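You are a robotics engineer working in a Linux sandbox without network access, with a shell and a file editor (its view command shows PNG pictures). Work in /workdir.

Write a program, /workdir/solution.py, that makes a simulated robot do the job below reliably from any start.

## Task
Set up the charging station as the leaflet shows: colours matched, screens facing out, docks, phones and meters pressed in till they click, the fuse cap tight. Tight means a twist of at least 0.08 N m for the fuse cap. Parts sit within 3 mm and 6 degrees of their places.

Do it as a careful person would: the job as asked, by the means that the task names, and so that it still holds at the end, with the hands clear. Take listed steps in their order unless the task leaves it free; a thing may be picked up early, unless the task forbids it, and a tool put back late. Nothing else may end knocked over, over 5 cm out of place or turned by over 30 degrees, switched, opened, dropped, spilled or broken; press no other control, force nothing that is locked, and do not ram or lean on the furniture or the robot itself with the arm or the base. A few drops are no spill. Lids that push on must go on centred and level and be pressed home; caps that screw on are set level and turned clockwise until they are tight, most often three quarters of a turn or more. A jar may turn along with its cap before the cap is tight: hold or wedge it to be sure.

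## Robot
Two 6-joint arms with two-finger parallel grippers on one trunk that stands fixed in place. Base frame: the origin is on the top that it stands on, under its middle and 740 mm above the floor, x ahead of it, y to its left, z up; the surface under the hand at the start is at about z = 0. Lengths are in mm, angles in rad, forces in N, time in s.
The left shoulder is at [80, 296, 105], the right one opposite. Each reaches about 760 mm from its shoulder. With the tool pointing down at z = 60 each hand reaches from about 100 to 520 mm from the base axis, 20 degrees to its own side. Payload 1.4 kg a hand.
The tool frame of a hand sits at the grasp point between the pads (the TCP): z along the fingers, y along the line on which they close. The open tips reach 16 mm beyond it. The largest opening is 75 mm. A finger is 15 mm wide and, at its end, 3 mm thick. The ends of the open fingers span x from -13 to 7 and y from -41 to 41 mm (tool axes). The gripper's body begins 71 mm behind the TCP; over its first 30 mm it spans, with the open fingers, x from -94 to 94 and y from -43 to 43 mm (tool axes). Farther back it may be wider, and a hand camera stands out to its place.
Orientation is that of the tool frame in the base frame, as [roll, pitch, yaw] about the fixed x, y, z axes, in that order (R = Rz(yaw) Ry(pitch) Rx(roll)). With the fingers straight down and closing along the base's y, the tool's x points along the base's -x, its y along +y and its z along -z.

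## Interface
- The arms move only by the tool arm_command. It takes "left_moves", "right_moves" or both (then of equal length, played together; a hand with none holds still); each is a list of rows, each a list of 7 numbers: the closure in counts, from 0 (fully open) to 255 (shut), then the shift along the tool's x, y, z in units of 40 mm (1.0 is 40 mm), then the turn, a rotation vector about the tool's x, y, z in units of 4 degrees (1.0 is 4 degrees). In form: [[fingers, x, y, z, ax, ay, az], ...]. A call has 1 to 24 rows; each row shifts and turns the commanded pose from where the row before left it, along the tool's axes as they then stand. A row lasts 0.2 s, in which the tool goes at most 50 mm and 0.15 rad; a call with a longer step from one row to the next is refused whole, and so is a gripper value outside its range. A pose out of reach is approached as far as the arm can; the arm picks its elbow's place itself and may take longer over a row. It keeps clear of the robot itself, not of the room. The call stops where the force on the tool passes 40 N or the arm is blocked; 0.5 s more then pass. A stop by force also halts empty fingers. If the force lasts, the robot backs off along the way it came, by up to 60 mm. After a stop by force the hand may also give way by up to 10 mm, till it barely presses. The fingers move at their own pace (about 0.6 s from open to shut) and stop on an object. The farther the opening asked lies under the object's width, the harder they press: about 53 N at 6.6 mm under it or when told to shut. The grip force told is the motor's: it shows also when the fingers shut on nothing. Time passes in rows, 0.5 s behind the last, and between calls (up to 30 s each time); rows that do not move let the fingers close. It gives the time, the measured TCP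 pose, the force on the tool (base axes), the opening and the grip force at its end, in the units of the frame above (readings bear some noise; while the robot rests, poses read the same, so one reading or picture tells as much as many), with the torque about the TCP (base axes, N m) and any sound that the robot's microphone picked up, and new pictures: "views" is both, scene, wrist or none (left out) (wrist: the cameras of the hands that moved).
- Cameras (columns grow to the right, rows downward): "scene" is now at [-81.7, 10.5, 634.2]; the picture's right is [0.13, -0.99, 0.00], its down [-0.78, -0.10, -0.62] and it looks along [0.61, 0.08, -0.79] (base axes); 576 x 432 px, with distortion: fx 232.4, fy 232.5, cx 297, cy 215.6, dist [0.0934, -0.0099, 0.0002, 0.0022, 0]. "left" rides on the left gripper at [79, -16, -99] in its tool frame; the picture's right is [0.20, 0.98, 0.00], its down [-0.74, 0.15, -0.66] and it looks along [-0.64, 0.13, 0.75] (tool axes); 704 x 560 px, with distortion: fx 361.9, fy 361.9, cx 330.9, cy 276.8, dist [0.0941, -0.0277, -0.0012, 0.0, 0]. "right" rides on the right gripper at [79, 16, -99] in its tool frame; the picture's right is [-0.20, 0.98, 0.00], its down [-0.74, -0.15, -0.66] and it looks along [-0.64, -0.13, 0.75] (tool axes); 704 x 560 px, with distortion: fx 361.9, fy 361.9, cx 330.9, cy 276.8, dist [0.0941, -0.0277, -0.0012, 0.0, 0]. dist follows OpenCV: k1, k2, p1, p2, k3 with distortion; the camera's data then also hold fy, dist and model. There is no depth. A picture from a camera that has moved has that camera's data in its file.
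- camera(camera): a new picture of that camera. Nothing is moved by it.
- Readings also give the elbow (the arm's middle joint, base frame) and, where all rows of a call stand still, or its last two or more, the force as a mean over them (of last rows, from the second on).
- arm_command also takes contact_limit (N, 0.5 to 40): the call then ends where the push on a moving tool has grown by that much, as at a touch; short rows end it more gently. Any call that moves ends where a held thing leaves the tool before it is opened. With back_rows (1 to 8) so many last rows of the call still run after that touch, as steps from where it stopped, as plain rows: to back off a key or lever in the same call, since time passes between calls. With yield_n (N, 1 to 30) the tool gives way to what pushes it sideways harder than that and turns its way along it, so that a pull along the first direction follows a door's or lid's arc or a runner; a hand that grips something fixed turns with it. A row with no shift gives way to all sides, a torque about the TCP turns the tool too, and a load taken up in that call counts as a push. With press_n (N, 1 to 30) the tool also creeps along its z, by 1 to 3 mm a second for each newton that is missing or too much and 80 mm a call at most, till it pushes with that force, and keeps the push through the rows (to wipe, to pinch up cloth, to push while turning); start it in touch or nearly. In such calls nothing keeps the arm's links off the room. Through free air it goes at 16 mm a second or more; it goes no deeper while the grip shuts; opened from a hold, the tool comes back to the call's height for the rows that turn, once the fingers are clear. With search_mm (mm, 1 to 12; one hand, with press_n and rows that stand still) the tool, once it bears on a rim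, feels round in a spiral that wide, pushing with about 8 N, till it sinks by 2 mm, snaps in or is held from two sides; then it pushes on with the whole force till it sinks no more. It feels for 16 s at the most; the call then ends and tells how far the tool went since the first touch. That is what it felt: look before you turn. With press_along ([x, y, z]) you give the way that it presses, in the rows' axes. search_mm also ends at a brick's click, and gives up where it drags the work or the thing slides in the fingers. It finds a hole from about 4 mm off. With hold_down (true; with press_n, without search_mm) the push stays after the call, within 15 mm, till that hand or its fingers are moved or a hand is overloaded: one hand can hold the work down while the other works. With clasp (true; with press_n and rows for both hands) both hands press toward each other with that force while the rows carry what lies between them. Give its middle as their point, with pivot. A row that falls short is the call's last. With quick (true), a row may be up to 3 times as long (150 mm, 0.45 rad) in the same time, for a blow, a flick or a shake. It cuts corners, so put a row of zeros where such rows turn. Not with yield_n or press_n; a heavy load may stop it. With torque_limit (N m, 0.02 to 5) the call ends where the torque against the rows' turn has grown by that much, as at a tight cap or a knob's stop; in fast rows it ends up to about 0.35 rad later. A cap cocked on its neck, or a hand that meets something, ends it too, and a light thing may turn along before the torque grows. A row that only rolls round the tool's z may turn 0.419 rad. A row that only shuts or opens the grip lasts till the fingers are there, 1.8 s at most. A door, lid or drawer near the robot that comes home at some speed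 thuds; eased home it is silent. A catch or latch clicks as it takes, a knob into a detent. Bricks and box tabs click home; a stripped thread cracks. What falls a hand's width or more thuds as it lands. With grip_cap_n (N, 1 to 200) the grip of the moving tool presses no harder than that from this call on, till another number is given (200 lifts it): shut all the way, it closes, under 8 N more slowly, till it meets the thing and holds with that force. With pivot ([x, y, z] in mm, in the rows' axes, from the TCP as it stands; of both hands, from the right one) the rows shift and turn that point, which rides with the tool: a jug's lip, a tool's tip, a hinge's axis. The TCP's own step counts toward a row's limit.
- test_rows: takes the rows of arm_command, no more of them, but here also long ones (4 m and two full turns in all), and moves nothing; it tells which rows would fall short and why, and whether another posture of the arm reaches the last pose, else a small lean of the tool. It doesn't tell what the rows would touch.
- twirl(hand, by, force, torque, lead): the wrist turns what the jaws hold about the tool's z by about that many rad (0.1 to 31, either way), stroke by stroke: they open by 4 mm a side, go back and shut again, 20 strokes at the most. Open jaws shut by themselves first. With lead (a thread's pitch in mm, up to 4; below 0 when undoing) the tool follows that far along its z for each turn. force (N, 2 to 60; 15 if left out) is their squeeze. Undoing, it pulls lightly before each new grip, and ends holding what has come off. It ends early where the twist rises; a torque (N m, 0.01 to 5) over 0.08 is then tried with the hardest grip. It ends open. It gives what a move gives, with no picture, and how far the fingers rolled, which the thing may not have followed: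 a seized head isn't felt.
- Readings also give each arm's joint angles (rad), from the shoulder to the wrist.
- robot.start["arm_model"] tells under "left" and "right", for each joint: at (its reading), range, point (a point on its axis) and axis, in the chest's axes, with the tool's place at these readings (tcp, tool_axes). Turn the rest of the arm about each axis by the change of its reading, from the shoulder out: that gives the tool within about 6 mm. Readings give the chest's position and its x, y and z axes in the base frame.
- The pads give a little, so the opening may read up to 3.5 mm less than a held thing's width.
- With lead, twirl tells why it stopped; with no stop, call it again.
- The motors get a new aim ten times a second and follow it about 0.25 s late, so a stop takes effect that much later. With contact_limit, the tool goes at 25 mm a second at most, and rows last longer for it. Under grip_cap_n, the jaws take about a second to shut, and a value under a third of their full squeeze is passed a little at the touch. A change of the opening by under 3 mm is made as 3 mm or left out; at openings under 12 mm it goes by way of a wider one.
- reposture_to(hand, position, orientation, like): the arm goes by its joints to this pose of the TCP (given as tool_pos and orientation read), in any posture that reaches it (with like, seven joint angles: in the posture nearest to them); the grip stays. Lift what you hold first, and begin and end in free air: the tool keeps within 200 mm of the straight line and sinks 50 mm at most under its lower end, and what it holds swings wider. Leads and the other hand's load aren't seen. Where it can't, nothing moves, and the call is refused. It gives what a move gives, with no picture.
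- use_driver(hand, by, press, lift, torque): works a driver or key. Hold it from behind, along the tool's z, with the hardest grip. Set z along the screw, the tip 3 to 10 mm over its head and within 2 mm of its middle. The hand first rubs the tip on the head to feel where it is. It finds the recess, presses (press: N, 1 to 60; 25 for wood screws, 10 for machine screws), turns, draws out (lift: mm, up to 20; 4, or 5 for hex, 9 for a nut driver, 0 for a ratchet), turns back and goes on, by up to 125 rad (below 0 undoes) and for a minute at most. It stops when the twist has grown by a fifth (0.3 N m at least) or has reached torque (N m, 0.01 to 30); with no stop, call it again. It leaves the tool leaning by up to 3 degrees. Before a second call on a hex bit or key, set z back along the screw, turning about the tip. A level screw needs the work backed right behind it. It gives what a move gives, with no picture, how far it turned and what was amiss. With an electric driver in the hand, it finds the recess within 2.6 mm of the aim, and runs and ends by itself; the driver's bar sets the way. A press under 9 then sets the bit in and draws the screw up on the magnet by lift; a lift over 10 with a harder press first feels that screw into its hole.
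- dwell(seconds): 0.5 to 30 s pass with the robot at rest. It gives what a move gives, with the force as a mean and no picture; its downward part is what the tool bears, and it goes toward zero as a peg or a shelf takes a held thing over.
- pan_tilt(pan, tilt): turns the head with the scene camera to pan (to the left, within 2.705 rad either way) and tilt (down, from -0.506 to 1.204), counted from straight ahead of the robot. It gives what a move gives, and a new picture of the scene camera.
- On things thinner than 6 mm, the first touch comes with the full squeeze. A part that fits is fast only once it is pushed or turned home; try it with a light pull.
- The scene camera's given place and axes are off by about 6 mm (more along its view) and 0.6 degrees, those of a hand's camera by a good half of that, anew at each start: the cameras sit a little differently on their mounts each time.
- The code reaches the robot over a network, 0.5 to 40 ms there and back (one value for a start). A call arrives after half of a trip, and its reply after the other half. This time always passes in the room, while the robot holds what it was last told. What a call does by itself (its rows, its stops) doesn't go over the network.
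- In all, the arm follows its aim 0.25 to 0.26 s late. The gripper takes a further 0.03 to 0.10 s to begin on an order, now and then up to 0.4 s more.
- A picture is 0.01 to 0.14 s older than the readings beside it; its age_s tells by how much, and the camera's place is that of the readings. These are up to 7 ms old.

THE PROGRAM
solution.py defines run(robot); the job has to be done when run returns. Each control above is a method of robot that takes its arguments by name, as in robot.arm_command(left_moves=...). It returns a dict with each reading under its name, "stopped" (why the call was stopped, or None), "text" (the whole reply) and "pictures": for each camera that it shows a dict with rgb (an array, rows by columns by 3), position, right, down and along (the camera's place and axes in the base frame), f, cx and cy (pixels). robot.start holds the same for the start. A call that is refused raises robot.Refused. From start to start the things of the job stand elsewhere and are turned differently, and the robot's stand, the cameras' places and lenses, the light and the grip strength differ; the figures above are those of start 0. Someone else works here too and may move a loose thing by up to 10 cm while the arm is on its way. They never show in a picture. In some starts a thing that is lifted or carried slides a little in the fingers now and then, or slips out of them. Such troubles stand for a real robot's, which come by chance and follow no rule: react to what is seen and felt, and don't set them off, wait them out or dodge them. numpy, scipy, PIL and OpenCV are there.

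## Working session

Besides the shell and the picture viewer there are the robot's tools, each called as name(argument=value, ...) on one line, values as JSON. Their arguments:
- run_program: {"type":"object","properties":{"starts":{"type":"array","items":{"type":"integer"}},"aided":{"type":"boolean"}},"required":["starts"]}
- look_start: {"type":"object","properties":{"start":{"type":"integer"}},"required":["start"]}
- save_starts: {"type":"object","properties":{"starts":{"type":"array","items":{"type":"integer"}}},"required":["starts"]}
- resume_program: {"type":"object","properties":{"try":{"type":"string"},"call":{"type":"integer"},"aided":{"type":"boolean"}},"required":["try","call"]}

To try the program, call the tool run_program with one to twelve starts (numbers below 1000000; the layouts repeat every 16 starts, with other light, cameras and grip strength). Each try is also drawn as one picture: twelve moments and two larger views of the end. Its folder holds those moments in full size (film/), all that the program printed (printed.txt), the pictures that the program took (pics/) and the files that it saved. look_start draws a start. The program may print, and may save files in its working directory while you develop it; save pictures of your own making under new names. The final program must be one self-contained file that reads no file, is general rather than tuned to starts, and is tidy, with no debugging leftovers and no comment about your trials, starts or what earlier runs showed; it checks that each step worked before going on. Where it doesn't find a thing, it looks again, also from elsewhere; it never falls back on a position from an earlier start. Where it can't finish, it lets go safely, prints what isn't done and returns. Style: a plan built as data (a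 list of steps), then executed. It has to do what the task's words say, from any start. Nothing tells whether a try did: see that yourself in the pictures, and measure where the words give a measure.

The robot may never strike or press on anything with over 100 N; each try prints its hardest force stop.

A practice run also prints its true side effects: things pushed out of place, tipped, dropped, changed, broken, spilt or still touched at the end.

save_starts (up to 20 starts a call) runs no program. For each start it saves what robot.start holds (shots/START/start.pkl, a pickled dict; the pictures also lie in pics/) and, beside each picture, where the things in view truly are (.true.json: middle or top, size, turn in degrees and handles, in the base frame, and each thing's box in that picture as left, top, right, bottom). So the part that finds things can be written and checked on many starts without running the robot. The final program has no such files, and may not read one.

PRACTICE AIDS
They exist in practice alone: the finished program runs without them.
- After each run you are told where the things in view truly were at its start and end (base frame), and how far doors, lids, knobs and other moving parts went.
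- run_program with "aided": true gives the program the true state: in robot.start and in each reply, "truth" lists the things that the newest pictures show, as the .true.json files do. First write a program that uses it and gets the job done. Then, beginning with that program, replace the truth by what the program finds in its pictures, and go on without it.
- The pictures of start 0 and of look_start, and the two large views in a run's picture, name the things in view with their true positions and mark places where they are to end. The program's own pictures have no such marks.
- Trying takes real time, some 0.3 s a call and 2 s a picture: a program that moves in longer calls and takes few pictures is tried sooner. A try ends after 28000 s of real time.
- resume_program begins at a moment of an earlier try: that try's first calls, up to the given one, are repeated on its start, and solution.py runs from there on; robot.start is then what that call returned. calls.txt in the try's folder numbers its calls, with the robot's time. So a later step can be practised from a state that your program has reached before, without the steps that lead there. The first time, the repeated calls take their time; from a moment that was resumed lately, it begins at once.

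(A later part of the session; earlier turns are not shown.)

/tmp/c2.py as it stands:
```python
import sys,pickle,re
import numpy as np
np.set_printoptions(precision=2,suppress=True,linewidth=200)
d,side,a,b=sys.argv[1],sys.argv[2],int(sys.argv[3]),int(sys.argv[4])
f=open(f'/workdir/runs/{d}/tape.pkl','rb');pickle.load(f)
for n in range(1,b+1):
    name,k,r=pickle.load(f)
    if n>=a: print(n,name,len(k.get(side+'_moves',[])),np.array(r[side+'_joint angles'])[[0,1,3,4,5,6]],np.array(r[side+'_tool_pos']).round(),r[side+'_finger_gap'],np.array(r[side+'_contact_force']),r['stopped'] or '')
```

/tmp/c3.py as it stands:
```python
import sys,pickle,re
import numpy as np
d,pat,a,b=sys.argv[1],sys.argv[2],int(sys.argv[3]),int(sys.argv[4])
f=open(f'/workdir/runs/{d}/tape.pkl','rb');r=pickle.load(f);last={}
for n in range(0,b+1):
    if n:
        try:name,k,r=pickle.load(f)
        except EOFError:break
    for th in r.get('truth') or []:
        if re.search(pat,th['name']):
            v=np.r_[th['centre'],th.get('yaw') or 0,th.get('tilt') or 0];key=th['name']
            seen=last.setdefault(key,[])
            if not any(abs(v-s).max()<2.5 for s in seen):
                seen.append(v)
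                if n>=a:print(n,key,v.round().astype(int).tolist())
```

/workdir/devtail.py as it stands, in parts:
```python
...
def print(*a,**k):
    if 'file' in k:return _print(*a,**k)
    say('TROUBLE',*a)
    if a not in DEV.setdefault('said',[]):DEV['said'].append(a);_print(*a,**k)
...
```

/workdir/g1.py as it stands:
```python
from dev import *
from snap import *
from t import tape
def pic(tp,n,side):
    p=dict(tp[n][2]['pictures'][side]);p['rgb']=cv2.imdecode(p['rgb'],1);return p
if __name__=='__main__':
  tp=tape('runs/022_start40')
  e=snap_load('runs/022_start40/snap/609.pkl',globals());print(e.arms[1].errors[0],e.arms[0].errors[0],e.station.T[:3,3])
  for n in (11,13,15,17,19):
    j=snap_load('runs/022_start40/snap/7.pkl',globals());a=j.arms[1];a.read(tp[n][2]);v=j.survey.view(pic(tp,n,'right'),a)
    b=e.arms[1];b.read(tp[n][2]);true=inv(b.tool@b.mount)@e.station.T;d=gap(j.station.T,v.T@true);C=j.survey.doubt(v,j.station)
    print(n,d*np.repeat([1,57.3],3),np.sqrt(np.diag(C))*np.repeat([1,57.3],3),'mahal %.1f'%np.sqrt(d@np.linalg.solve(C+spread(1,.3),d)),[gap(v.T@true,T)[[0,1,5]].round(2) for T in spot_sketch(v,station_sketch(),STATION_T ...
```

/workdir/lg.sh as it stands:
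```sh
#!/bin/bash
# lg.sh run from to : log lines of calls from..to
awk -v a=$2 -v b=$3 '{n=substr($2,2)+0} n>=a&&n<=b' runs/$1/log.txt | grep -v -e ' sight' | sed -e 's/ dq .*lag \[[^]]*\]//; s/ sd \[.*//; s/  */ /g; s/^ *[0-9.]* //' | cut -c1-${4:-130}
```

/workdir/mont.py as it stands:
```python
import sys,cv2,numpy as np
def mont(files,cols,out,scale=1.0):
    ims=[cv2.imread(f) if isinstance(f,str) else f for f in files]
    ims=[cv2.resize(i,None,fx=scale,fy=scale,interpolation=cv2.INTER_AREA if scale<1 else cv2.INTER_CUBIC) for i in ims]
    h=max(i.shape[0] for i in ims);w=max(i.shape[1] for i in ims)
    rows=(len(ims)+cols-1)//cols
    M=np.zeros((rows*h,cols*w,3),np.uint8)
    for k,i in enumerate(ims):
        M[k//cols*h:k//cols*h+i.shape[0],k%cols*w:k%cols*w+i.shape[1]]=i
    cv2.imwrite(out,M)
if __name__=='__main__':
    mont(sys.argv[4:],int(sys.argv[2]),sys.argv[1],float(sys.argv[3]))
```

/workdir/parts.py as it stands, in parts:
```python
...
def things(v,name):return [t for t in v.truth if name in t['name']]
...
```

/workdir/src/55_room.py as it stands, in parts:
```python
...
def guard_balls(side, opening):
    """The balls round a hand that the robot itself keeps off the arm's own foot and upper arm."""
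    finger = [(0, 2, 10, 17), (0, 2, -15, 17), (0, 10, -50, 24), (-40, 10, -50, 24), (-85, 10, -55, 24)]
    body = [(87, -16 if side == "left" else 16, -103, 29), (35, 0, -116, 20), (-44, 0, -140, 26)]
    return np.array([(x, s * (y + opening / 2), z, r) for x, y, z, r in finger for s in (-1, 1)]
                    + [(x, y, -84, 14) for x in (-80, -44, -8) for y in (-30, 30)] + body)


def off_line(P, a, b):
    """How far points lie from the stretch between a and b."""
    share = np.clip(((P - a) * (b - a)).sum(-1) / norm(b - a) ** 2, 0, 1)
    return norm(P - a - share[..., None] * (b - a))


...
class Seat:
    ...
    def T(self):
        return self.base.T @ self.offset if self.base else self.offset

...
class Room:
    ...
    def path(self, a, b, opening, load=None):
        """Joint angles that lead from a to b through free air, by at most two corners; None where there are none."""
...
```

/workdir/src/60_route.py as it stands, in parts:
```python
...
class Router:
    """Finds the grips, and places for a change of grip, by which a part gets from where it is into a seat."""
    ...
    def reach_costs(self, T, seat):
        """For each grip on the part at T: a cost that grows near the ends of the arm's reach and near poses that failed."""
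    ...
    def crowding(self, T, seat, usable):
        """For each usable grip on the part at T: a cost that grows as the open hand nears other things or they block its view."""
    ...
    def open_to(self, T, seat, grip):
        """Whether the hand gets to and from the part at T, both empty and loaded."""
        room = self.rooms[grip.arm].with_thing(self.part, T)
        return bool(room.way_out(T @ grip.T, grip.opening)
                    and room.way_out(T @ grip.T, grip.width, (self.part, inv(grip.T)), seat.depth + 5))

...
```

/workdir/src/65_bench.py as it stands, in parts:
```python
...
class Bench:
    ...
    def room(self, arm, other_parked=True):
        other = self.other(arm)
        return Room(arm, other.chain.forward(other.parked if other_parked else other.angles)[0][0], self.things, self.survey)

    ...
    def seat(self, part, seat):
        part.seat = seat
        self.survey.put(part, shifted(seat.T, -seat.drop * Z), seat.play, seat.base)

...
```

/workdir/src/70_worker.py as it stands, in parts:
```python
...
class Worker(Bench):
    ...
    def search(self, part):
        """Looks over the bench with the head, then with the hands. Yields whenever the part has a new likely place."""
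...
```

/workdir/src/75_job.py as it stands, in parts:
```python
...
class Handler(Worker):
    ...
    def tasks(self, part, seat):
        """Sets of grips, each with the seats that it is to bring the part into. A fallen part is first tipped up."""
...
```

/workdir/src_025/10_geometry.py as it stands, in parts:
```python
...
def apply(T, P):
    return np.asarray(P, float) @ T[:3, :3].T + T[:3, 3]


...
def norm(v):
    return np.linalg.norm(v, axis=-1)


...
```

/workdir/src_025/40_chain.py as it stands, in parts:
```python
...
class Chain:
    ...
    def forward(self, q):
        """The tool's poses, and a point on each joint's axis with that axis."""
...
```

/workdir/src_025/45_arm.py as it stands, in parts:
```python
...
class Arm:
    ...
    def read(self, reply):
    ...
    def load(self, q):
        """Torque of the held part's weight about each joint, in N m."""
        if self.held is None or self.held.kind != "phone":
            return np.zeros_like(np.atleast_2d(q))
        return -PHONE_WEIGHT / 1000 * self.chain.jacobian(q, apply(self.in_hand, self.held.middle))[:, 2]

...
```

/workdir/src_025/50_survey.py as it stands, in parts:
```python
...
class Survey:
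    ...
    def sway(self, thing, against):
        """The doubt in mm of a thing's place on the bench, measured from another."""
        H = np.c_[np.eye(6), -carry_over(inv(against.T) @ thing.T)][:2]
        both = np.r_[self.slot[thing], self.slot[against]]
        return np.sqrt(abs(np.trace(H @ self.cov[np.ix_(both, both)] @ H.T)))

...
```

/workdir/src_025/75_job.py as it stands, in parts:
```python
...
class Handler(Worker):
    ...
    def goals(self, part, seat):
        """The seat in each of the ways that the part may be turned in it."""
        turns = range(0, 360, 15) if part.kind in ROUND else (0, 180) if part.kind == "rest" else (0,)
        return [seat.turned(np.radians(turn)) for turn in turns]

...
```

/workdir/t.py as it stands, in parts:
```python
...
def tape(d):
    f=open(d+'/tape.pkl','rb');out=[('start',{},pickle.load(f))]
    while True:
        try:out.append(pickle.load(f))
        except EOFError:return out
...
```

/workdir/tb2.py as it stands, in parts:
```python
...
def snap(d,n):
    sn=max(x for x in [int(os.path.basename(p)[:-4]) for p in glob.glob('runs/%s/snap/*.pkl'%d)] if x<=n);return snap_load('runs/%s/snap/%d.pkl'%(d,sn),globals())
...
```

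```bash
cd /workdir && grep -m2 '#38[23].*TEXT' runs/027_start42/log.txt | cut -c1-400; python /tmp/c2.py 027_start42 left 381 384; python - <<'E'
import pickle
f=open('/workdir/runs/027_start42/tape.pkl','rb');pickle.load(f)
for n in range(1,383):name,k,r=pickle.load(f)
print([l for l in r['text'].splitlines() if 'reach' in l])
E
cat pk.py | head -20; python pk.py 2 0.8 42:437,439,442,447
```

```text
381 arm_command 8 [-0.06 -0.63  2.19  0.92  1.45 -0.17] [282. 301. 165.] 69.1 [0.8 0.8 1.2] 
382 arm_command 9 [-0.09 -0.76  2.48  0.72  1.42 -0.19] [273. 304. 111.] 69.1 [ 0.2 -0.2  1.7] 
383 arm_command 4 [-0.09 -0.76  2.48  0.71  1.42 -0.19] [274. 304. 111.] 69.1 [ 0.4 -0.3  1.7] 
384 reposture_to 0 [-0.09 -0.76  2.48  0.71  1.42 -0.19] [274. 303. 111.] 69.1 [0.1 0.3 0.4] 
["left hand out of reach, approached as far as the arm can: row 7 (row 7: the arm would meet the robot's body; short by 6.0 mm and 0.0 rad)"]
import sys,os
from mont import mont
fs=[]
for a in sys.argv[3:]:
    d,ns=a.split(':');d='runs/%s/dbg/'%(d if '_' in d else sorted(x for x in os.listdir('runs') if x.endswith('_start'+d))[-1]);al=sorted(os.listdir(d))
    fs+=[d+min(al,key=lambda f:abs(int(f[:4])-int(n))) for n in ns.split(',')]
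print([f[-8:-4] for f in fs]);mont(fs,int(sys.argv[1]),'v/a.png',float(sys.argv[2]))
['0437', '0439', '0442', '0447']
```

View /workdir/v/a.png

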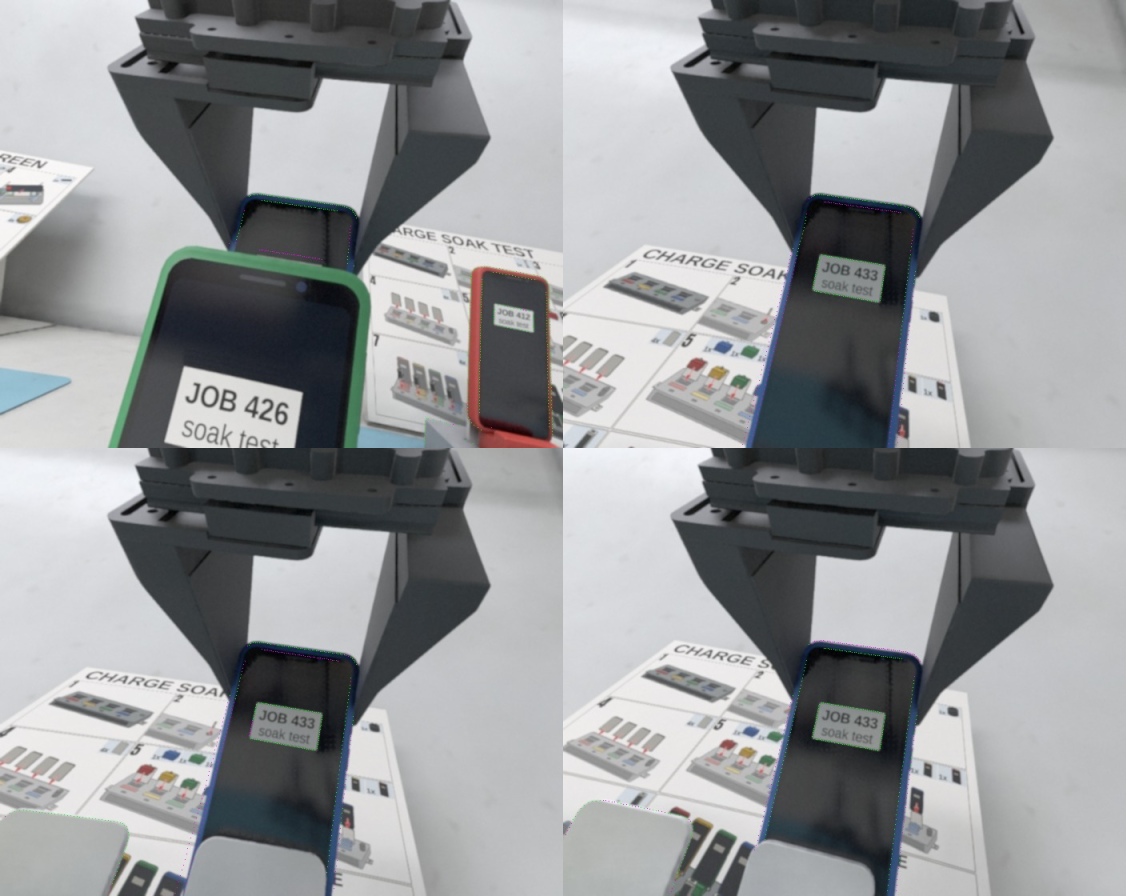

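```bash
cd /workdir && sed -n '/^class Edges/,$p' src/20_fit.py
```

```text
class Edges:
    """Points on the lines of a shape that a view should show, and how they move with the shape's pose."""

    def __init__(self, view, shape, T, others, spacing):
        self.view, self.count = view, 0
        to_camera = inv(view.T) @ T
        eye = inv(to_camera)[:3, 3]
        lines = shape.lines(eye)
        if not lines:
            return
        a, b, inward = (np.array([line[k] for line in lines]) for k in range(3))
        pixel = norm((a + b) / 2 - eye) / view.focus[0]
        length = norm(np.cross(b - a, unit(a - eye))) / pixel
        is_mark = np.array([line[4] < 0 for line in lines])
        counts = np.clip(np.round(length / spacing), length > 1.2, 60).astype(int)
        line = np.repeat(np.arange(len(lines)), counts)
        share = np.concatenate([(np.arange(n) + 0.5) / max(n, 1) for n in counts])
        trim = np.where(is_mark, np.minimum(1.5 / (length + 1e-6), 0.3), 0)[line]
        P = a[line] + (b - a)[line] * (trim + share * (1 - 2 * trim))[:, None]
        out = unit(np.cross((b - a)[line], P - eye))
        out *= -np.sign((out * inward[line]).sum(1))[:, None] * pixel[line, None]
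        Q = apply(to_camera, P)
        keep = (Q[:, 2] > 20) & view.holds(view.lens(Q))
        self.total = len(P)
        owner = np.array([item[4] for item in lines])[line]
        tone = np.array([item[3] for item in lines])[line]
        for i, solid in enumerate(shape.solids):
            keep &= (owner == i) | ~solid.hides(eye, P + unit(eye - P) * np.where(owner < 0, 2.5, 0.3)[:, None])
            if solid.tone:
                keep &= (owner == i) | (owner < 0) | (tone != solid.tone) | ~solid.hides(eye, eye + 3 * (P + 1.5 * out - eye))
        keep[keep] = ~view.hidden(apply(T, P[keep]), others)
        self.count = int(keep.sum())
        if not self.count:
            return
        P, Q, out, self.line, self.tone = P[keep], Q[keep], out[keep], line[keep], tone[keep]
        self.P, self.uv = P, view.lens(Q)
        R = to_camera[:3, :3]
        along = unit(view.lens(Q + 0.1 * unit(b - a)[self.line] @ R.T) - self.uv)
        self.normal = along[:, ::-1] * (1, -1)
        self.normal *= np.sign(((view.lens(Q + out @ R.T) - self.uv) * self.normal).sum(1))[:, None]
        slope = np.stack([((view.lens(Q + 0.01 * R[:, k]) - self.uv) * self.normal).sum(1) for k in range(3)], 1) * 100
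        self.J = np.c_[slope, np.cross(P, slope)]
        self.weight = 1 / np.sqrt(np.bincount(self.line)[self.line] * 0.25 + 1)

    def strength(self, reach):
        """How much of the expected edge there is at each whole pixel from -reach to reach outward."""
        s = np.arange(-reach - 1, reach + 2)[None, :, None]
        line = self.uv[:, None] + s * self.normal[:, None]
        along = (self.normal[:, ::-1] * (1, -1))[:, None]
        colours = sum(self.view.sample(line + k * along) for k in (-1, 0, 1)) / 3
        change = colours[:, :-2] - colours[:, 2:]
        rise = np.einsum("nsc,nc->ns", change, np.array([TONES[t] for t in self.tone]))
        rise = np.where(self.tone[:, None] == "any", np.sqrt(change ** 2 @ (0.5, 0.25, 0.25)), np.maximum(rise, 0))
        return rise / np.sqrt(np.maximum(colours[:, 1:-1].mean(2), 0.03) + 0.1) * self.view.holds(line[:, 1:-1], 0)

    def nearest(self, reach):
        """Offset and trust of the best edge within reach of each point."""
        S = self.strength(reach + 1)
        s = np.arange(-reach, reach + 1)
        peak = (S[:, 1:-1] >= S[:, :-2]) & (S[:, 1:-1] >= S[:, 2:])
        k = (S[:, 1:-1] * peak / (1 + (s / (0.6 * reach)) ** 2)).argmax(1)
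        i = np.arange(len(S))
        before, top, after = S[i, k], S[i, k + 1], S[i, k + 2]
        offset = s[k] + np.clip(0.5 * (before - after) / np.minimum(before - 2 * top + after, -1e-6), -0.6, 0.6)
        return offset, peak[i, k] * top ** 2 / (top ** 2 + 0.05 ** 2)


class Fit:
    """The pose of a shape that suits a view best. support is the share of its edges that were found."""

    def __init__(self, view, shape, T, cov, others=(), search=True):
        self.view, self.shape, self.others = view, shape, others
        self.guess, self.prior = T, np.linalg.inv(cov + 1e-10 * np.eye(6))
        self.T, self.cov, self.info = T, cov, np.zeros((6, 6))
        self.count, self.support, self.seen = 0, 0.0, 0.0
        if search:
            self.search(cov)
            self.search(cov * 0.15)
        for reach, width in ((4, 1.5), (2, 0.7), (2, 0.45)):
            self.refine(reach, width)

    def search(self, cov):
        """Tries many poses within the doubt and closes in on those that lie on the most edges."""
        edges = Edges(self.view, self.shape, self.T, self.others, 4.0)
        if edges.count < 6:
            return
        root = np.linalg.cholesky(cov + 1e-10 * np.eye(6))
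        J = (edges.J @ root).astype(np.float32)
        sway = np.percentile(norm(J), 90)
        reach = int(np.clip(3 * sway + 2, 4, 70))
        S = edges.strength(reach)
        S = (S ** 2 / (S ** 2 + 0.08 ** 2) * edges.weight[:, None] ** 0.5).astype(np.float32)
        start = np.linalg.solve(root, gap(self.guess, self.T))
        rows = (np.arange(edges.count) * (2 * reach + 1))[None]
        chance = np.random.default_rng(0)
        tries = chance.standard_normal((1500, 6)) * chance.uniform(0.3, 1.4, (1500, 1))
        tries[0] = 0
        prior = root.T @ self.prior @ root
        for blur in np.geomspace(max(sway / 3, 0.8), 0.6, 5):
            soft = np.maximum(cv2.GaussianBlur(S, (2 * int(2.5 * blur) + 1, 1), blur) * (1 + blur / 2) ** 0.7, 0.7 * S)
            soft[:, [0, -1]] = 0
            at = np.clip(np.rint(tries.astype(np.float32) @ J.T) + reach, 0, 2 * reach).astype(int)
            far = ((tries + start) @ prior * (tries + start)).sum(1)
            score = soft.ravel()[rows + at].mean(1) - 0.002 * far
            best = tries[np.argsort(-score)[:20]]
            shape = np.linalg.cholesky(np.linalg.inv(J.T @ J / (edges.count * (0.5 * blur) ** 2) + 4 * np.eye(6)))
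            tries = np.r_[best, best[chance.integers(0, 20, 500)] + chance.standard_normal((500, 6)) @ shape.T]
        self.T = self.T @ step(root @ best[0])

    def refine(self, reach, width):
        edges = self.edges = Edges(self.view, self.shape, self.T, self.others, 2.5)
        self.count = edges.count
        if edges.count < 6:
            self.support = 0.0
            return
        offset, trust = edges.nearest(reach)
        drift, d = gap(self.guess, self.T), np.zeros(6)
        for _ in range(5):
            miss = offset - edges.J @ d
            w = trust * edges.weight ** 2 / (1 + (miss / width) ** 2) ** 2 / 0.3 ** 2
            self.info = edges.J.T @ (w[:, None] * edges.J)
            self.cov = np.linalg.inv(self.info + self.prior)
            d = self.cov @ (edges.J.T @ (w * offset) - self.prior @ drift)
        self.T = self.T @ step(d)
        self.found = (abs(offset - edges.J @ d) < 1.0) & (trust > 0.3)
        self.support, self.seen = self.found.mean(), edges.count / edges.total
```

```bash
cd /workdir && grep -e STEP -e ROUTE -e TROUBLE -e TEXT runs/027_start47/log.txt | cut -c1-200 | sed 's/  */ /g' | uniq | awk '/STEP the red phone/{f=1} f' | head -6;  python /tmp/c3.py 027_start47 'red phone' 0 1100 | head; cat runs/027_start46/printed.txt | head -8;  cat tb3.py | head -30
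```

```text
1562.4 #769 STEP the red phone
1562.4 #769 ROUTE red phone [324.04 431.44 6.93] 3 [('left', 't24 z102 w58', array([403.75, 311.74]))]
1625.5 #811 ROUTE red phone [403.74 311.71 47.68] 1 [('left', 't28 z102 w58', array([403.7, 311.7]))]
1638.9 #819 TROUBLE the red phone: the red phone was not found
1638.9 #819 TROUBLE the red phone: no red phone got into its seat
1638.9 #819 STEP the blue phone
0 red phone [322, 431, 70, -89, 0]
775 red phone [321, 432, 83, -88, 0]
777 red phone [380, 310, 131, -90, 4]
779 red phone [389, 310, 116, -90, 4]
780 red phone [396, 310, 116, -90, 11]
789 red phone [403, 310, 114, -90, 19]
791 red phone [377, 310, 114, -90, 22]
792 red phone [378, 310, 106, -90, 22]
793 red phone [379, 310, 95, -90, 24]
794 red phone [376, 310, 96, -90, 22]
the fuse: no grip was found for the fuse
the red dock: the red dock has moved
not done: the fuse
clock 1132 calls 613 cpu 153
from tb2 import *
for d,n,bays in(('026_start47',176,('blue','red')),('026_start50',30,('red','yellow')),('026_start50',161,('blue',))):
  for bay in bays:
    j=snap(d,n);t0=time.time();part=j.docks[bay];j.unsure.clear()
    try:_,legs=j.route([part],j.seats['dock',bay]);g,s=legs[0];print(d,bay,g.arm.side,g.width,g.opening,apply(g.T,PINCH),s.T[:3,3],'%.0fs'%(time.time()-t0))
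    except Trouble as e:
        print(d,e,'%.0fs'%(time.time()-t0),[(p.name,p.T[:2,3].round(),round(j.survey.sway(p,j.station),1)) for p in j.docks.values()])
        rooms={a:j.room(a) for a in j.arms};R=Router(part,[g for a in j.arms for g in narrow_grips(part,a,face_of(part.T)[2])],[],rooms,j.setbacks)
        c=R.reach_costs(part.T,part.seat);c2=R.crowding(part.T,part.seat,np.isfinite(c));print(np.isfinite(c).sum(),np.isfinite(c2).sum(),sum(R.open_to(part.T,part.seat,g) for g,x in zip(R.grips,c2) if np.isfinite(x)))
```

```bash
cd /workdir && ./lg.sh 027_start47 770 812 120 | grep -v -e 'fit station' -e 'back rest' -e 'fit [gyb]' | head -75; python pk.py 3 0.55 47:775,777,780,783,789,793
```

```text
#771 move l 1.0 err [-0.12 -1.58 2.34] 
#771 fit phone rack ok 52 0.88 [-0.47 0.33 0.48 0.18 0.14 -0.16]
#771 fit red phone ok 307 1.00 [-0.32 0.72 0.58 0.58 -0.58 -0.73]
#772 move l 0.3 err [0.22 1.11 0.5 ] 
#772 fit red phone ok 403 0.93 [-0.65 0.04 -0.18 -0.11 0.5 -0.22]
#773 move l 0.2 err [ 0.44 -0.93 0.47] 
#774 fingers 0 57.3 58.7
#775 move l 0.15 err [4.97 2.39 0.79] 
#775 held False 498 0.44 [-6.46 -1.09 1.08 -0.64 2.7 -0.3 ]
#777 move l 0.7 err [-0.15 0.03 0.63] 
#777 held False 500 0.40 [-9.64 -0.94 1.59 -0.61 4.57 0.41]
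#777 fit red dock NO 49 0.04 [-0.28 -0.03 -0.14 -0.01 -0.07 0.15]
#777 miss [-14.26 0.12 43.29 0.07 0.12 0.12] depth 6.4 F [-2.3 0.5 -3.1]
#779 move l 0.2 err [-4.24 0.18 6.8 ] 
#780 move l 0.1 err [13.29 0.79 12.59] 
#780 held False 457 0.50 [-24.77 -0.6 1.35 -0.26 13.28 0.81]
#780 fit red dock NO 17 0.00 [ 0.05 0. 0.02 0.01 0.01 -0.02]
#780 miss [13.23 0.2 26.98 0.06 -2.92 -0.01] depth 6.4 F [ 1.1 -0.3 6.4]
#781 move l 0.1 err [13.65 0.36 13.16] 
#781 held False 457 0.50 [-25.09 -0.58 1.47 -0.27 13.43 0.65]
#781 fit red dock NO 16 0.00 [ 0. 0.01 0.01 -0.01 0. 0.01]
#781 miss [13.4 0.2 27.08 0.07 -2.95 -0.02] depth 6.4 F [1.1 0. 7.1]
#782 move l 0.1 err [14.18 0.47 13.33] 
#782 held False 453 0.50 [-25.33 -0.57 1.56 -0.26 13.58 0.6 ]
#782 fit red dock NO 15 0.00 [-0.09 0. -0.03 -0.01 -0.01 0.02]
#782 miss [13.74 0.19 27.02 0.07 -3.02 -0.02] depth 6.4 F [2. 0. 9.3]
#789 lower [28.56 1.06 16.63] F [-2.2 -0.3 5.9]
#789 held False 410 0.19 [-2.08 -2.81 -0.6 -1.57 0.89 0.14]
#789 miss [28.37 0.41 23.53 0.08 -3.62 -0.08] depth 6.4 F [-2.2 -0.3 5.9]
#791 move l 0.2 err [ 0.4 -0.09 1.04] 
#792 move l 0.1 err [ 1.77 -0.02 0.88] 
#792 held False 497 0.19 [-5.54 -3.25 -0.12 -1.89 2.68 0.16]
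#792 fit red dock NO 33 0.00 [-0.03 -0.02 -0.02 0.02 -0.02 0.01]
#792 miss [ 0.65 -0.24 13.57 -0.1 0.03 0.01] depth 6.4 F [ 2.7 -0.8 -0.1]
#793 lower [-0.59 -0.36 -3.91] F [-0.7 0.8 -1.8]
#793 held False 460 0.18 [-3.8 -3.39 -0.18 -1.97 1.7 0.09]
#793 fit red dock NO 26 0.00 [-0. 0. 0.01 0.01 0. 0.01]
#793 miss [-0.68 -0.1 2.51 -0.12 2.01 0.01] depth 6.4 F [-0.7 0.8 -1.8]
#794 move l 0.1 err [-1.37 0.03 2.93] 
#795 press 6 [-2.09 -0.11 2.19] F [ 0.4 -0.4 7. ] 
#796 press 10 [ 4.59 0.06 -1.17] F [ 2.8 -1. 10.4] 
#797 press 14 [11.48 0.18 -5.79] F [ 3.8 -0.4 12.5] 
#798 press 18 [-68.92 -2.06 -49.11] F [ 0.5 -0.1 -0.3] 
#799 press 22 [-83.31 -2.8 -50.54] F [-0.2 0.2 -0.4] 
#800 press 26 [-98.33 -3.46 -56.71] F [ 0.7 -0.5 -0.5] 
#801 press 30 [-114.49 -4.07 -60.78] F [ 0.1 0.6 -0.1] 
#802 press 34 [-129.02 -4.47 -64.18] F [-0.8 -0.4 -1.1] 
#803 press 38 [-146.16 -5.16 -67.79] F [ 0.1 0.2 -0.1] 
#804 press 33.5 [-19.39 -0.09 -19.11] F [-0.4 -1.4 -2.3] 
#804 held False 412 0.15 [-0.7 -4.6 0.02 -2.64 0.38 0.47]
#804 miss [-19.15 0.62 -19.58 0.06 4.3 -0.02] depth 6.4 F [-0.4 -1.4 -2.3]
#806 fingers 68.9 69.0 0.0
#807 move l 0.25 err [ 0.25 -0.2 0.39] 
#807 fit red phone NO 428 0.10 [ 1.97 0.07 2.53 -0.1 0.4 0. ]
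#809 move l 1.0 err [ 0.53 -0.07 1.55] 
#809 fit red phone NO 417 0.07 [ 2.34 0.05 2.42 -0.16 0.68 -0.19]
#809 fit red phone NO 395 0.10 [ 1.63 -0.31 3.03 5.34 3.39 3.81]
#811 move l 1.0 err [ 1.1 -0.06 1.61] 
#811 fit red phone NO 435 0.07 [ 0.7 0.26 1.11 -0.23 0.44 -0.23]
#811 fit red phone NO 442 0.09 [-3.08 -4.66 4.09 2.97 4.57 3.11]
#811 ROUTE red phone [403.74 311.71 47.68] 1 [('left', 't28 z102 w58', array([403.7, 311.7]))]
['0775', '0777', '0780', '0782', '0789', '0793']
```

View /workdir/v/a.png

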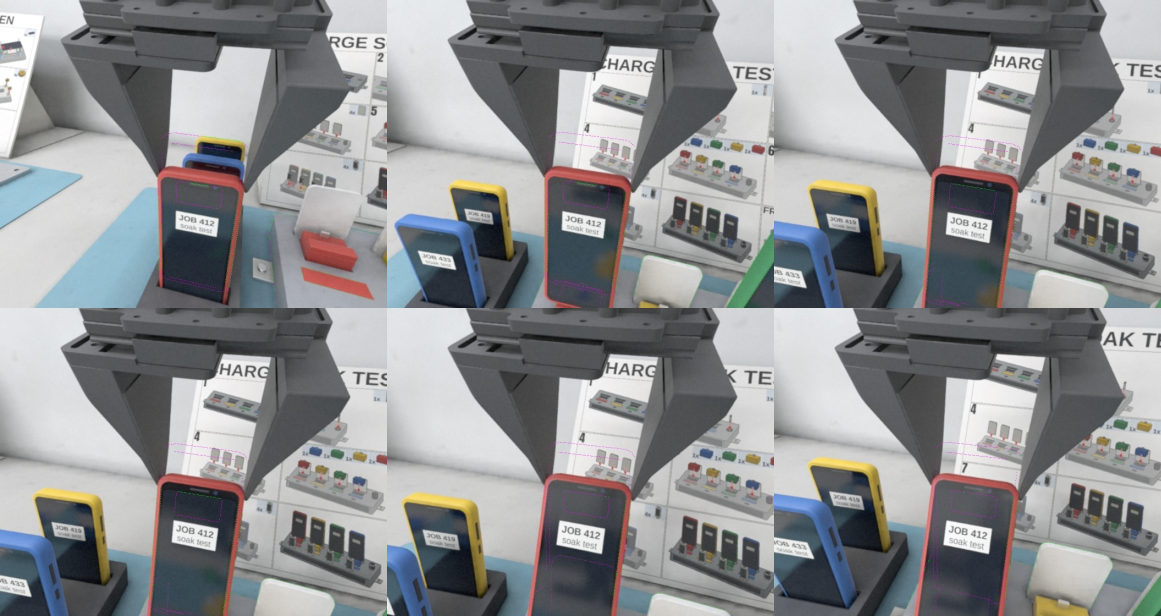

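```bash
cd /workdir && cat sl.py; ls runs | grep -E '^0(19|2[0-7])' | wc -l; du -sh runs; df -h . | tail -1
```

```text
import sys,re,glob,numpy as np
for d in sorted(glob.glob('runs/%s_*'%sys.argv[1])):
    out=[];step='';last='';first=False
    for l in open(d+'/log.txt'):
        if 'STEP' in l:step=l.split('STEP ')[1].strip()
        m=re.search(r'move \w ([\d.]+)|(lower|wiggle|press|fingers)',l)
        if m:last=m[1] or m[2]
        m=re.search(r'#(\d+)\s+held (\w+) (\d+) ([\d.]+) \[(.*?)\]',l)
        if m:
            e=np.array(m[5].split(),float)
            if last=='0.7' and (m[2]=='False' or np.linalg.norm(e[:3])>2.2 or np.linalg.norm(e[3:])>3):out.append('%s#%s %s %s'%(step.replace('the ','').replace("bay's ","")[:12],m[1],m[4] if m[2]=='False' else '',e.round().astype(int).tolist()))
    print(d[5:],'|'.join(out)[:600].replace(', ',','))
39
14G	runs
/dev/vda        252G   16G   67G  19% /
```

```bash
cd /workdir && cat > slides.py <<'E'
import sys,pickle,re,glob,os
import numpy as np
from scipy.spatial.transform import Rotation as Ro
tot={}
for d in sorted(sum([glob.glob('runs/%s_*'%a) for a in sys.argv[1:]],[])):
    if not os.path.exists(d+'/tape.pkl'):continue
    f=open(d+'/tape.pkl','rb');r=pickle.load(f);known=[];held={};n=0;out=[]
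    if not r.get('truth'):continue
    while n<700:
        try:name,k,r=pickle.load(f)
        except EOFError:break
        n+=1
        for s in('left','right'):
            R=Ro.from_euler('xyz',r[s+'_orientation']).as_matrix();p=np.array(r[s+'_tool_pos'])
            grip=r[s+'_grip_force']>35 and r[s+'_finger_gap']>3
            if not grip:held.pop(s,None);continue
            if s not in held:
                c=min(known,key=lambda t:np.linalg.norm(np.array(t['centre'])-p),default=None)
                if c is None or np.linalg.norm(np.array(c['centre'])-p)>70:continue
                held[s]=[c['name'],np.array(c['centre'])-p,R,n,c.get('tilt')or 0];tot[c['name'].split()[-1]]=tot.get(c['name'].split()[-1],0)+1;continue
            h=held[s]
            c=min([t for t in r.get('truth') or [] if t['name']==h[0]],key=lambda t:np.linalg.norm(np.array(t['centre'])-p),default=None)
            if c is None or np.linalg.norm(np.array(c['centre'])-p)>90:continue
            v=np.array(c['centre'])-p;dv=v-R@h[2].T@h[1]
            if dv[2]<-5 and n-h[3]<5:out.append('%s#%d+%d dz%.0f'%(h[0].split()[-1],n,n-h[3],dv[2]))
            h[1],h[2]=v,R
        if r.get('truth'):known=r['truth']
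    if out:print(d[5:],' | '.join(out)[:300])
print(tot)
E
timeout 550 python slides.py 019 020 021 022 027
```

```text
019_start0 dock#47+1 dz-9 | dock#48+2 dz-16
019_start10 rest#149+4 dz-5
019_start9 dock#39+1 dz-10 | dock#40+2 dz-10
020_start32 dock#40+1 dz-11 | rest#135+4 dz-13 | rest#157+3 dz-7 | dock#224+3 dz-6 | dock#266+3 dz-6
020_start41 dock#38+1 dz-12 | dock#39+2 dz-36Traceback (most recent call last):
  File "/workdir/slides.py", line 14, in <module>
    R=Ro.from_euler('xyz',r[s+'_orientation']).as_matrix();p=np.array(r[s+'_tool_pos'])
                          ~^^^^^^^^^^^^^^^^^^
KeyError: 'left_orientation'
```

```bash
cd /workdir && python - <<'E'
s=open('slides.py').read()
s=s.replace("        n+=1\n","        n+=1\n        if 'left_orientation' not in r:continue\n")
s=s.replace("c=min(known,key","g=r[s+'_finger_gap'];kind='phone' if g>54 else 'rest' if g>45 else 'dock' if g>25.5 else 'meter' if g>22 else 'cap' if g>15 else 'fuse'\n                c=min([t for t in known if t['name'].endswith(kind)],key")
open('slides.py','w').write(s)
E
timeout 570 python slides.py 019 020 021 022 027
```

```text
019_start10 rest#149+4 dz-5
020_start32 rest#135+4 dz-13 | rest#157+3 dz-7 | dock#224+3 dz-6 | dock#266+3 dz-6
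022_start36 phone#401+4 dz-8
022_start39 rest#145+3 dz-5 | rest#191+4 dz-6 | rest#237+3 dz-5 | rest#282+3 dz-6
022_start40 rest#231+3 dz-7 | phone#489+3 dz-7
022_start42 rest#142+3 dz-5
022_start43 phone#446+3 dz-6
022_start44 rest#162+3 dz-6 | dock#234+4 dz-6 | meter#441+4 dz-6 | meter#486+3 dz-6 | meter#521+3 dz-5
022_start45 rest#151+3 dz-6
022_start46 rest#245+3 dz-6 | phone#490+3 dz-6
027_start35 dock#613+4 dz-5
027_start36 phone#458+3 dz-12
027_start42 rest#135+3 dz-5
027_start44 rest#216+4 dz-6 | dock#346+3 dz-8 | meter#518+3 dz-6 | meter#563+3 dz-6
027_start45 rest#167+3 dz-6
027_start46 rest#254+3 dz-5
{'fuse': 31, 'rest': 127, 'dock': 168, 'phone': 86, 'meter': 85}
```

```bash
cd /workdir && cat tb2.py | head -12; grep -m3 -e 'ROUTE fuse' -e 'no grip' runs/022_start46/log.txt runs/027_start46/log.txt | cut -c1-220; cat > /tmp/d1.py <<'E'
import sys;sys.path.insert(0,'/workdir')
from tb2 import *
import os
n=sorted(int(x[:-4]) for x in os.listdir('runs/027_start46/snap'))
print(n[:8])
j=snap('027_start46',n[3] if len(sys.argv)<2 else int(sys.argv[1]));part=j.fuse;seat=j.seats['fuse']
print(part.T[:3,3],seat.T[:3,3],[(t.name,t.T[:2,3].round().tolist(),round(j.survey.sway(t,j.station),1)) for t in j.things[2:12]])
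rooms={a:j.room(a) for a in j.arms};R=Router(part,*j.tasks(part,seat)[0],rooms,j.setbacks)
c=R.reach_costs(part.T,part.seat);c2=R.crowding(part.T,part.seat,np.isfinite(c))
for a in j.arms:
    o=R.owned[a];print(a.side,np.isfinite(c[o]).sum(),np.isfinite(c2[o]).sum(),sum(R.open_to(part.T,part.seat,g) for g,x in list(zip(R.grips,c2))[::3] if np.isfinite(x) and g.arm is a))
for s in R.goals[::4]:
    c=R.reach_costs(s.T,s);c3=R.crowding(s.T,s,np.isfinite(c));print([(int(np.isfinite(c3[o]).sum()),int(np.isfinite((c3+c2)[o]).sum())) for o in R.owned.values()])
E
python /tmp/d1.py
```

```text
from g1 import *
import glob,os
def snap(d,n):
    sn=max(x for x in [int(os.path.basename(p)[:-4]) for p in glob.glob('runs/%s/snap/*.pkl'%d)] if x<=n);return snap_load('runs/%s/snap/%d.pkl'%(d,sn),globals())
def look(d,n,bay,s0=None):
    tp=tape('runs/'+d);j=snap(d,s0 or n)
    for m in n if isinstance(n,range) else [n]:
      if m<len(tp):
       for a in j.arms:
        r=tp[m][2]
        if a.side in r['pictures'] and r[a.side+'_finger_gap']>74:
            a.held=None;a.read(r);a.reply={**r,'pictures':{a.side:pic(tp,m,a.side)}};v=j.hand_view(a);part=j.docks[bay];t0=time.time()
runs/022_start46/log.txt:  33.9 #13 ROUTE fuse [305.83 -85.06   7.89] 12 [('left', 't24 z30 w6', array([443.01,  11.58]))]
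runs/022_start46/log.txt:  74.3 #35 ROUTE fuse cap [ 207.88 -134.3     0.6 ] -0 [('left', 't20 z17 w22', array([442.82,  12.73]))]
runs/027_start46/log.txt:  33.1 #13 ROUTE fuse [307.87 -83.44   8.05] 12 [('right', 't24 z30 w6', array([444.93,  13.75]))]
runs/027_start46/log.txt:  68.9 #37 TROUBLE the fuse: no grip was found for the fuse
runs/027_start46/log.txt:  68.9 #37 TROUBLE the fuse: no grip was found for the fuse
[0, 3, 7, 13, 20, 37, 39, 48]
[307.87 -83.44   8.05] [444.93  13.75  32.67] [('phone rack', [486.0, 459.0], np.float64(1.8)), ('rest rack', [501.0, -125.0], np.float64(1.0)), ('meter rack', [288.0, 10.0], np.float64(1.1)), ('fuse cap', [181.0, -134.0], np.float64(11.8)), ('red dock', [298.0, 528.0], np.float64(12.1)), ('yellow dock', [145.0, 447.0], np.float64(12.0)), ('green dock', [178.0, 20.0], np.float64(11.8)), ('blue dock', [245.0, 255.0], np.float64(11.8)), ('red phone', [461.0, 456.0], np.float64(2.1)), ('yellow phone', [564.0, 468.0], np.float64(2.2))]
left 164 111 38
right 198 162 59
[(90, 48), (70, 59)]
[(90, 42), (70, 41)]
[(90, 21), (70, 12)]
[(90, 6), (70, 1)]
[(90, 7), (70, 20)]
[(90, 37), (70, 47)]
```

```bash
cd /workdir && ./lg.sh 027_start46 14 38 130 | head -60; python pk.py 4 0.42 46:15,16,19,21,24,28,33,36
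```

```text
#15 move r 1.0 err [-0.35 1.14 0.48] 
#15 fit station ok 284 0.94 [ 0.03 0.04 -0.03 0. -0.01 0.02]
#15 fit meter rack ok 95 0.97 [ 2.02 -0.4 -2.34 0.11 0.83 0.3 ]
#15 fit meter NO 38 0.08 [ 3.06 -4.73 -0.58 2.74 2. 7.78]
#15 fit meter ok 269 0.74 [-0.31 0.9 1.19 -0.76 -0.13 0.29]
#15 fit meter ok 298 0.84 [-0.47 0.43 1.28 -0.37 -0.92 0.62]
#15 fit fuse ok 55 0.91 [ 1.02 0.01 1.18 -0.54 -5. 0.01]
#16 move r 0.3 err [0.46 0.42 0.57] 
#16 fit station ok 99 0.90 [ 0.04 0.2 0.43 0.08 -0.13 0. ]
#16 fit fuse ok 67 0.91 [ 0.65 0.13 0.83 -0.73 -2.78 0.14]
#17 move r 0.2 err [-0.09 -0.48 -1.42] 
#18 move r 0.2 err [ 0.3 0.21 -0.72] 
#19 fingers 0 4.7 57.1
#20 move r 0.15 err [0.89 0.77 0.01] 
#20 held True 46 0.98 [ 0.11 -0.38 0.69 -0.63 0.41 0.14]
#20 fit station ok 294 0.91 [-0.75 0.06 -0.41 -0.11 -0.05 0.13]
#22 move r 0.7 err [0.86 1.23 1.66] 
#22 held True 46 0.87 [-1.1 0.19 0.98 0.31 1.97 -0.07]
#22 fit station ok 726 0.93 [-1.33 2.25 -3.12 -0.41 0.29 -0.01]
#22 miss [-0.01 -2.11 33.75 0.04 0.21 0.13] depth 13.5 F [-4.1 -2.7 -2.1]
#24 move r 0.2 err [ 0.83 -1.58 0.11] 
#25 move r 0.1 err [-0.87 0.47 -0.13] 
#25 held True 47 0.89 [-0.87 0.11 0.41 -0. 1.74 0.08]
#25 fit station ok 740 0.94 [-1. -0.03 0.53 0.01 -0.06 0.11]
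#25 miss [-0.29 0.82 19.46 0.19 1.06 -0.3 ] depth 13.5 F [3.4 1.9 0.7]
#32 lower [-0.16 -0.5 -1.31] F [-1.3 -0.3 0. ]
#32 held True 35 0.86 [-0.77 0.1 0.32 -0.02 1.38 0. ]
#32 fit station ok 714 0.94 [ 0.63 -0.35 -1.37 -0.2 -0.08 -0.09]
#32 miss [-0.92 0.6 12.92 0.18 2.44 -0.31] depth 13.5 F [-1.3 -0.3 0. ]
#33 wiggle 4.0 [ 1.66 -1.34 -6.99] F [-1.2 0. 0.4] 
#33 held False 12 0.83 [ 0.48 0.02 0.17 0.11 -0.27 0.08]
#33 fit station ok 686 0.93 [ 1.04 -1.12 -0.71 -0.17 -0.03 -0.13]
#33 miss [-0.4 -0.25 5.83 0.14 2.81 -0.25] depth 13.5 F [-1.2 0. 0.4]
#34 move r 0.1 err [-0.13 0.4 -0.7 ] 
#36 fingers 16.7 16.7 0.0
#37 move r 0.25 err [1.21 1.02 0.77] 
#37 fit station ok 731 0.93 [-0.66 1.1 0.26 0.12 0.07 -0.03]
#37 fit fuse ok 45 0.84 [-0.62 0.37 -0.57 -1.21 -8.61 0.29]
#37 TROUBLE the fuse: no grip was found for the fuse
#37 TROUBLE the fuse: no grip was found for the fuse
#37 TROUBLE the fuse: no grip was found for the fuse
#37 STEP the fuse
#37 TROUBLE the fuse: no grip was found for the fuse
#37 TROUBLE the fuse: no grip was found for the fuse
#37 TROUBLE the fuse: no grip was found for the fuse
#37 STEP the fuse
#37 TROUBLE the fuse: no grip was found for the fuse
#37 TROUBLE the fuse: no grip was found for the fuse
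#37 TROUBLE the fuse: no grip was found for the fuse
#37 STEP the fuse cap
['0015', '0016', '0020', '0020', '0025', '0025', '0033', '0037']
```

View /workdir/v/a.png

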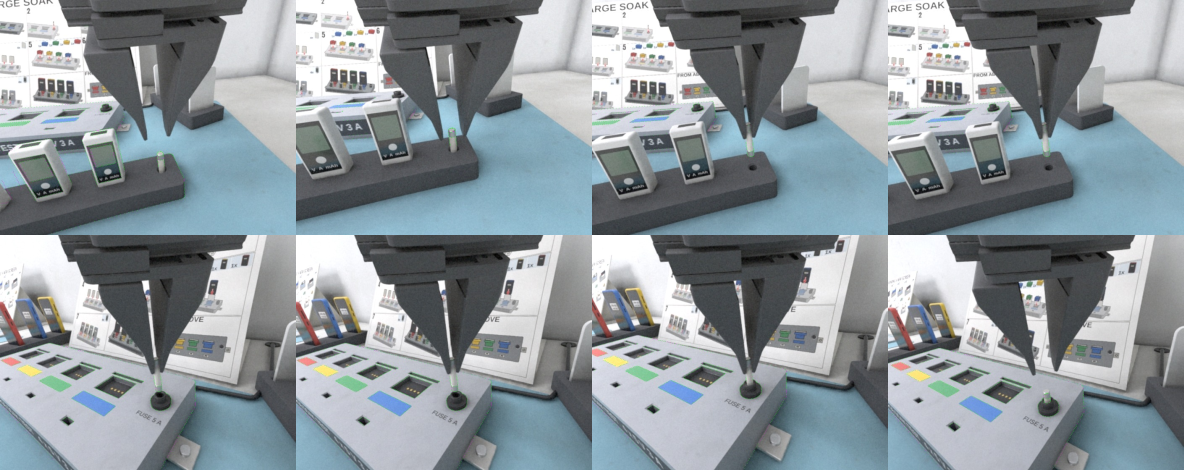

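```bash
cd /workdir && cat > /tmp/d2.py <<'E'
import sys;sys.path.insert(0,'/workdir')
from tb2 import *
import re
j=snap('027_start42',377);a=j.arms[0];room=j.room(a)
q=np.array([-0.09,-0.76,2.48,0.71,1.42,-0.19])
T,joints,_=a.chain.forward(q);balls,foot=guard_balls('left',69),joints[0,0]*(1,1,0)
P=apply(T[0],balls[:,:3]);d1=off_line(P,foot,foot+82*Z)-61-balls[:,3];d2=off_line(P,joints[0,1],joints[0,2])-34-balls[:,3]
print(d1.min(),balls[d1.argmin()],P[d1.argmin()],d2.min(),balls[d2.argmin()],joints[0,:3])
rows=[]
for f in glob.glob('runs/02[27]_start*/log.txt'):
    for l in open(f):
        m=re.search(r'press (\d+) \[(.*?)\]',l)
        if m:rows.append([float(m[1]),*map(float,m[2].split())])
r=np.array(rows)
for F in (6,14,22,30,38):
    s=r[r[:,0]==F];print(F,len(s),np.percentile(norm(s[:,1:3]),[50,90,99]).round(1),np.percentile(s[:,3],[1,10,50,90]).round(1))
E
python /tmp/d2.py; grep -h -c "meet the robot" runs/02[27]_start*/log.txt | tr '\n' ' '; grep -h 'out of reach' runs/02[27]_start*/log.txt | wc -l;  grep -c 'out of reach' runs/02[27]_start*/log.txt | grep -v ':0'
```

```text
2.3664724290287467 [  87.  -16. -103.   29.] [139.36 306.52 128.79] 1.207351550419716 [  87.  -16. -103.   29.] [[  60.    299.9    64.1 ]
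 [  79.92  301.71  105.  ]
 [-101.27  285.36  296.38]]
6 234 [1.5 2.9 3.8] [-3.2 -1.8 -0.3  0.5]
14 155 [3.9 5.5 6.9] [-6.7 -5.2 -3.2 -2. ]
22 54 [ 7.5  9.2 44.3] [-30.9 -12.4  -9.6  -7.9]
30 2 [ 61.7 104.  113.5] [-60.3 -55.9 -36.3 -16.8]
38 1 [146.3 146.3 146.3] [-67.8 -67.8 -67.8 -67.8]
0 0 0 0 0 0 0 0 0 0 0 0 0 0 0 0 0 0 0 0 0 0 16
runs/022_start36/log.txt:6
runs/022_start42/log.txt:8
runs/027_start42/log.txt:2
```

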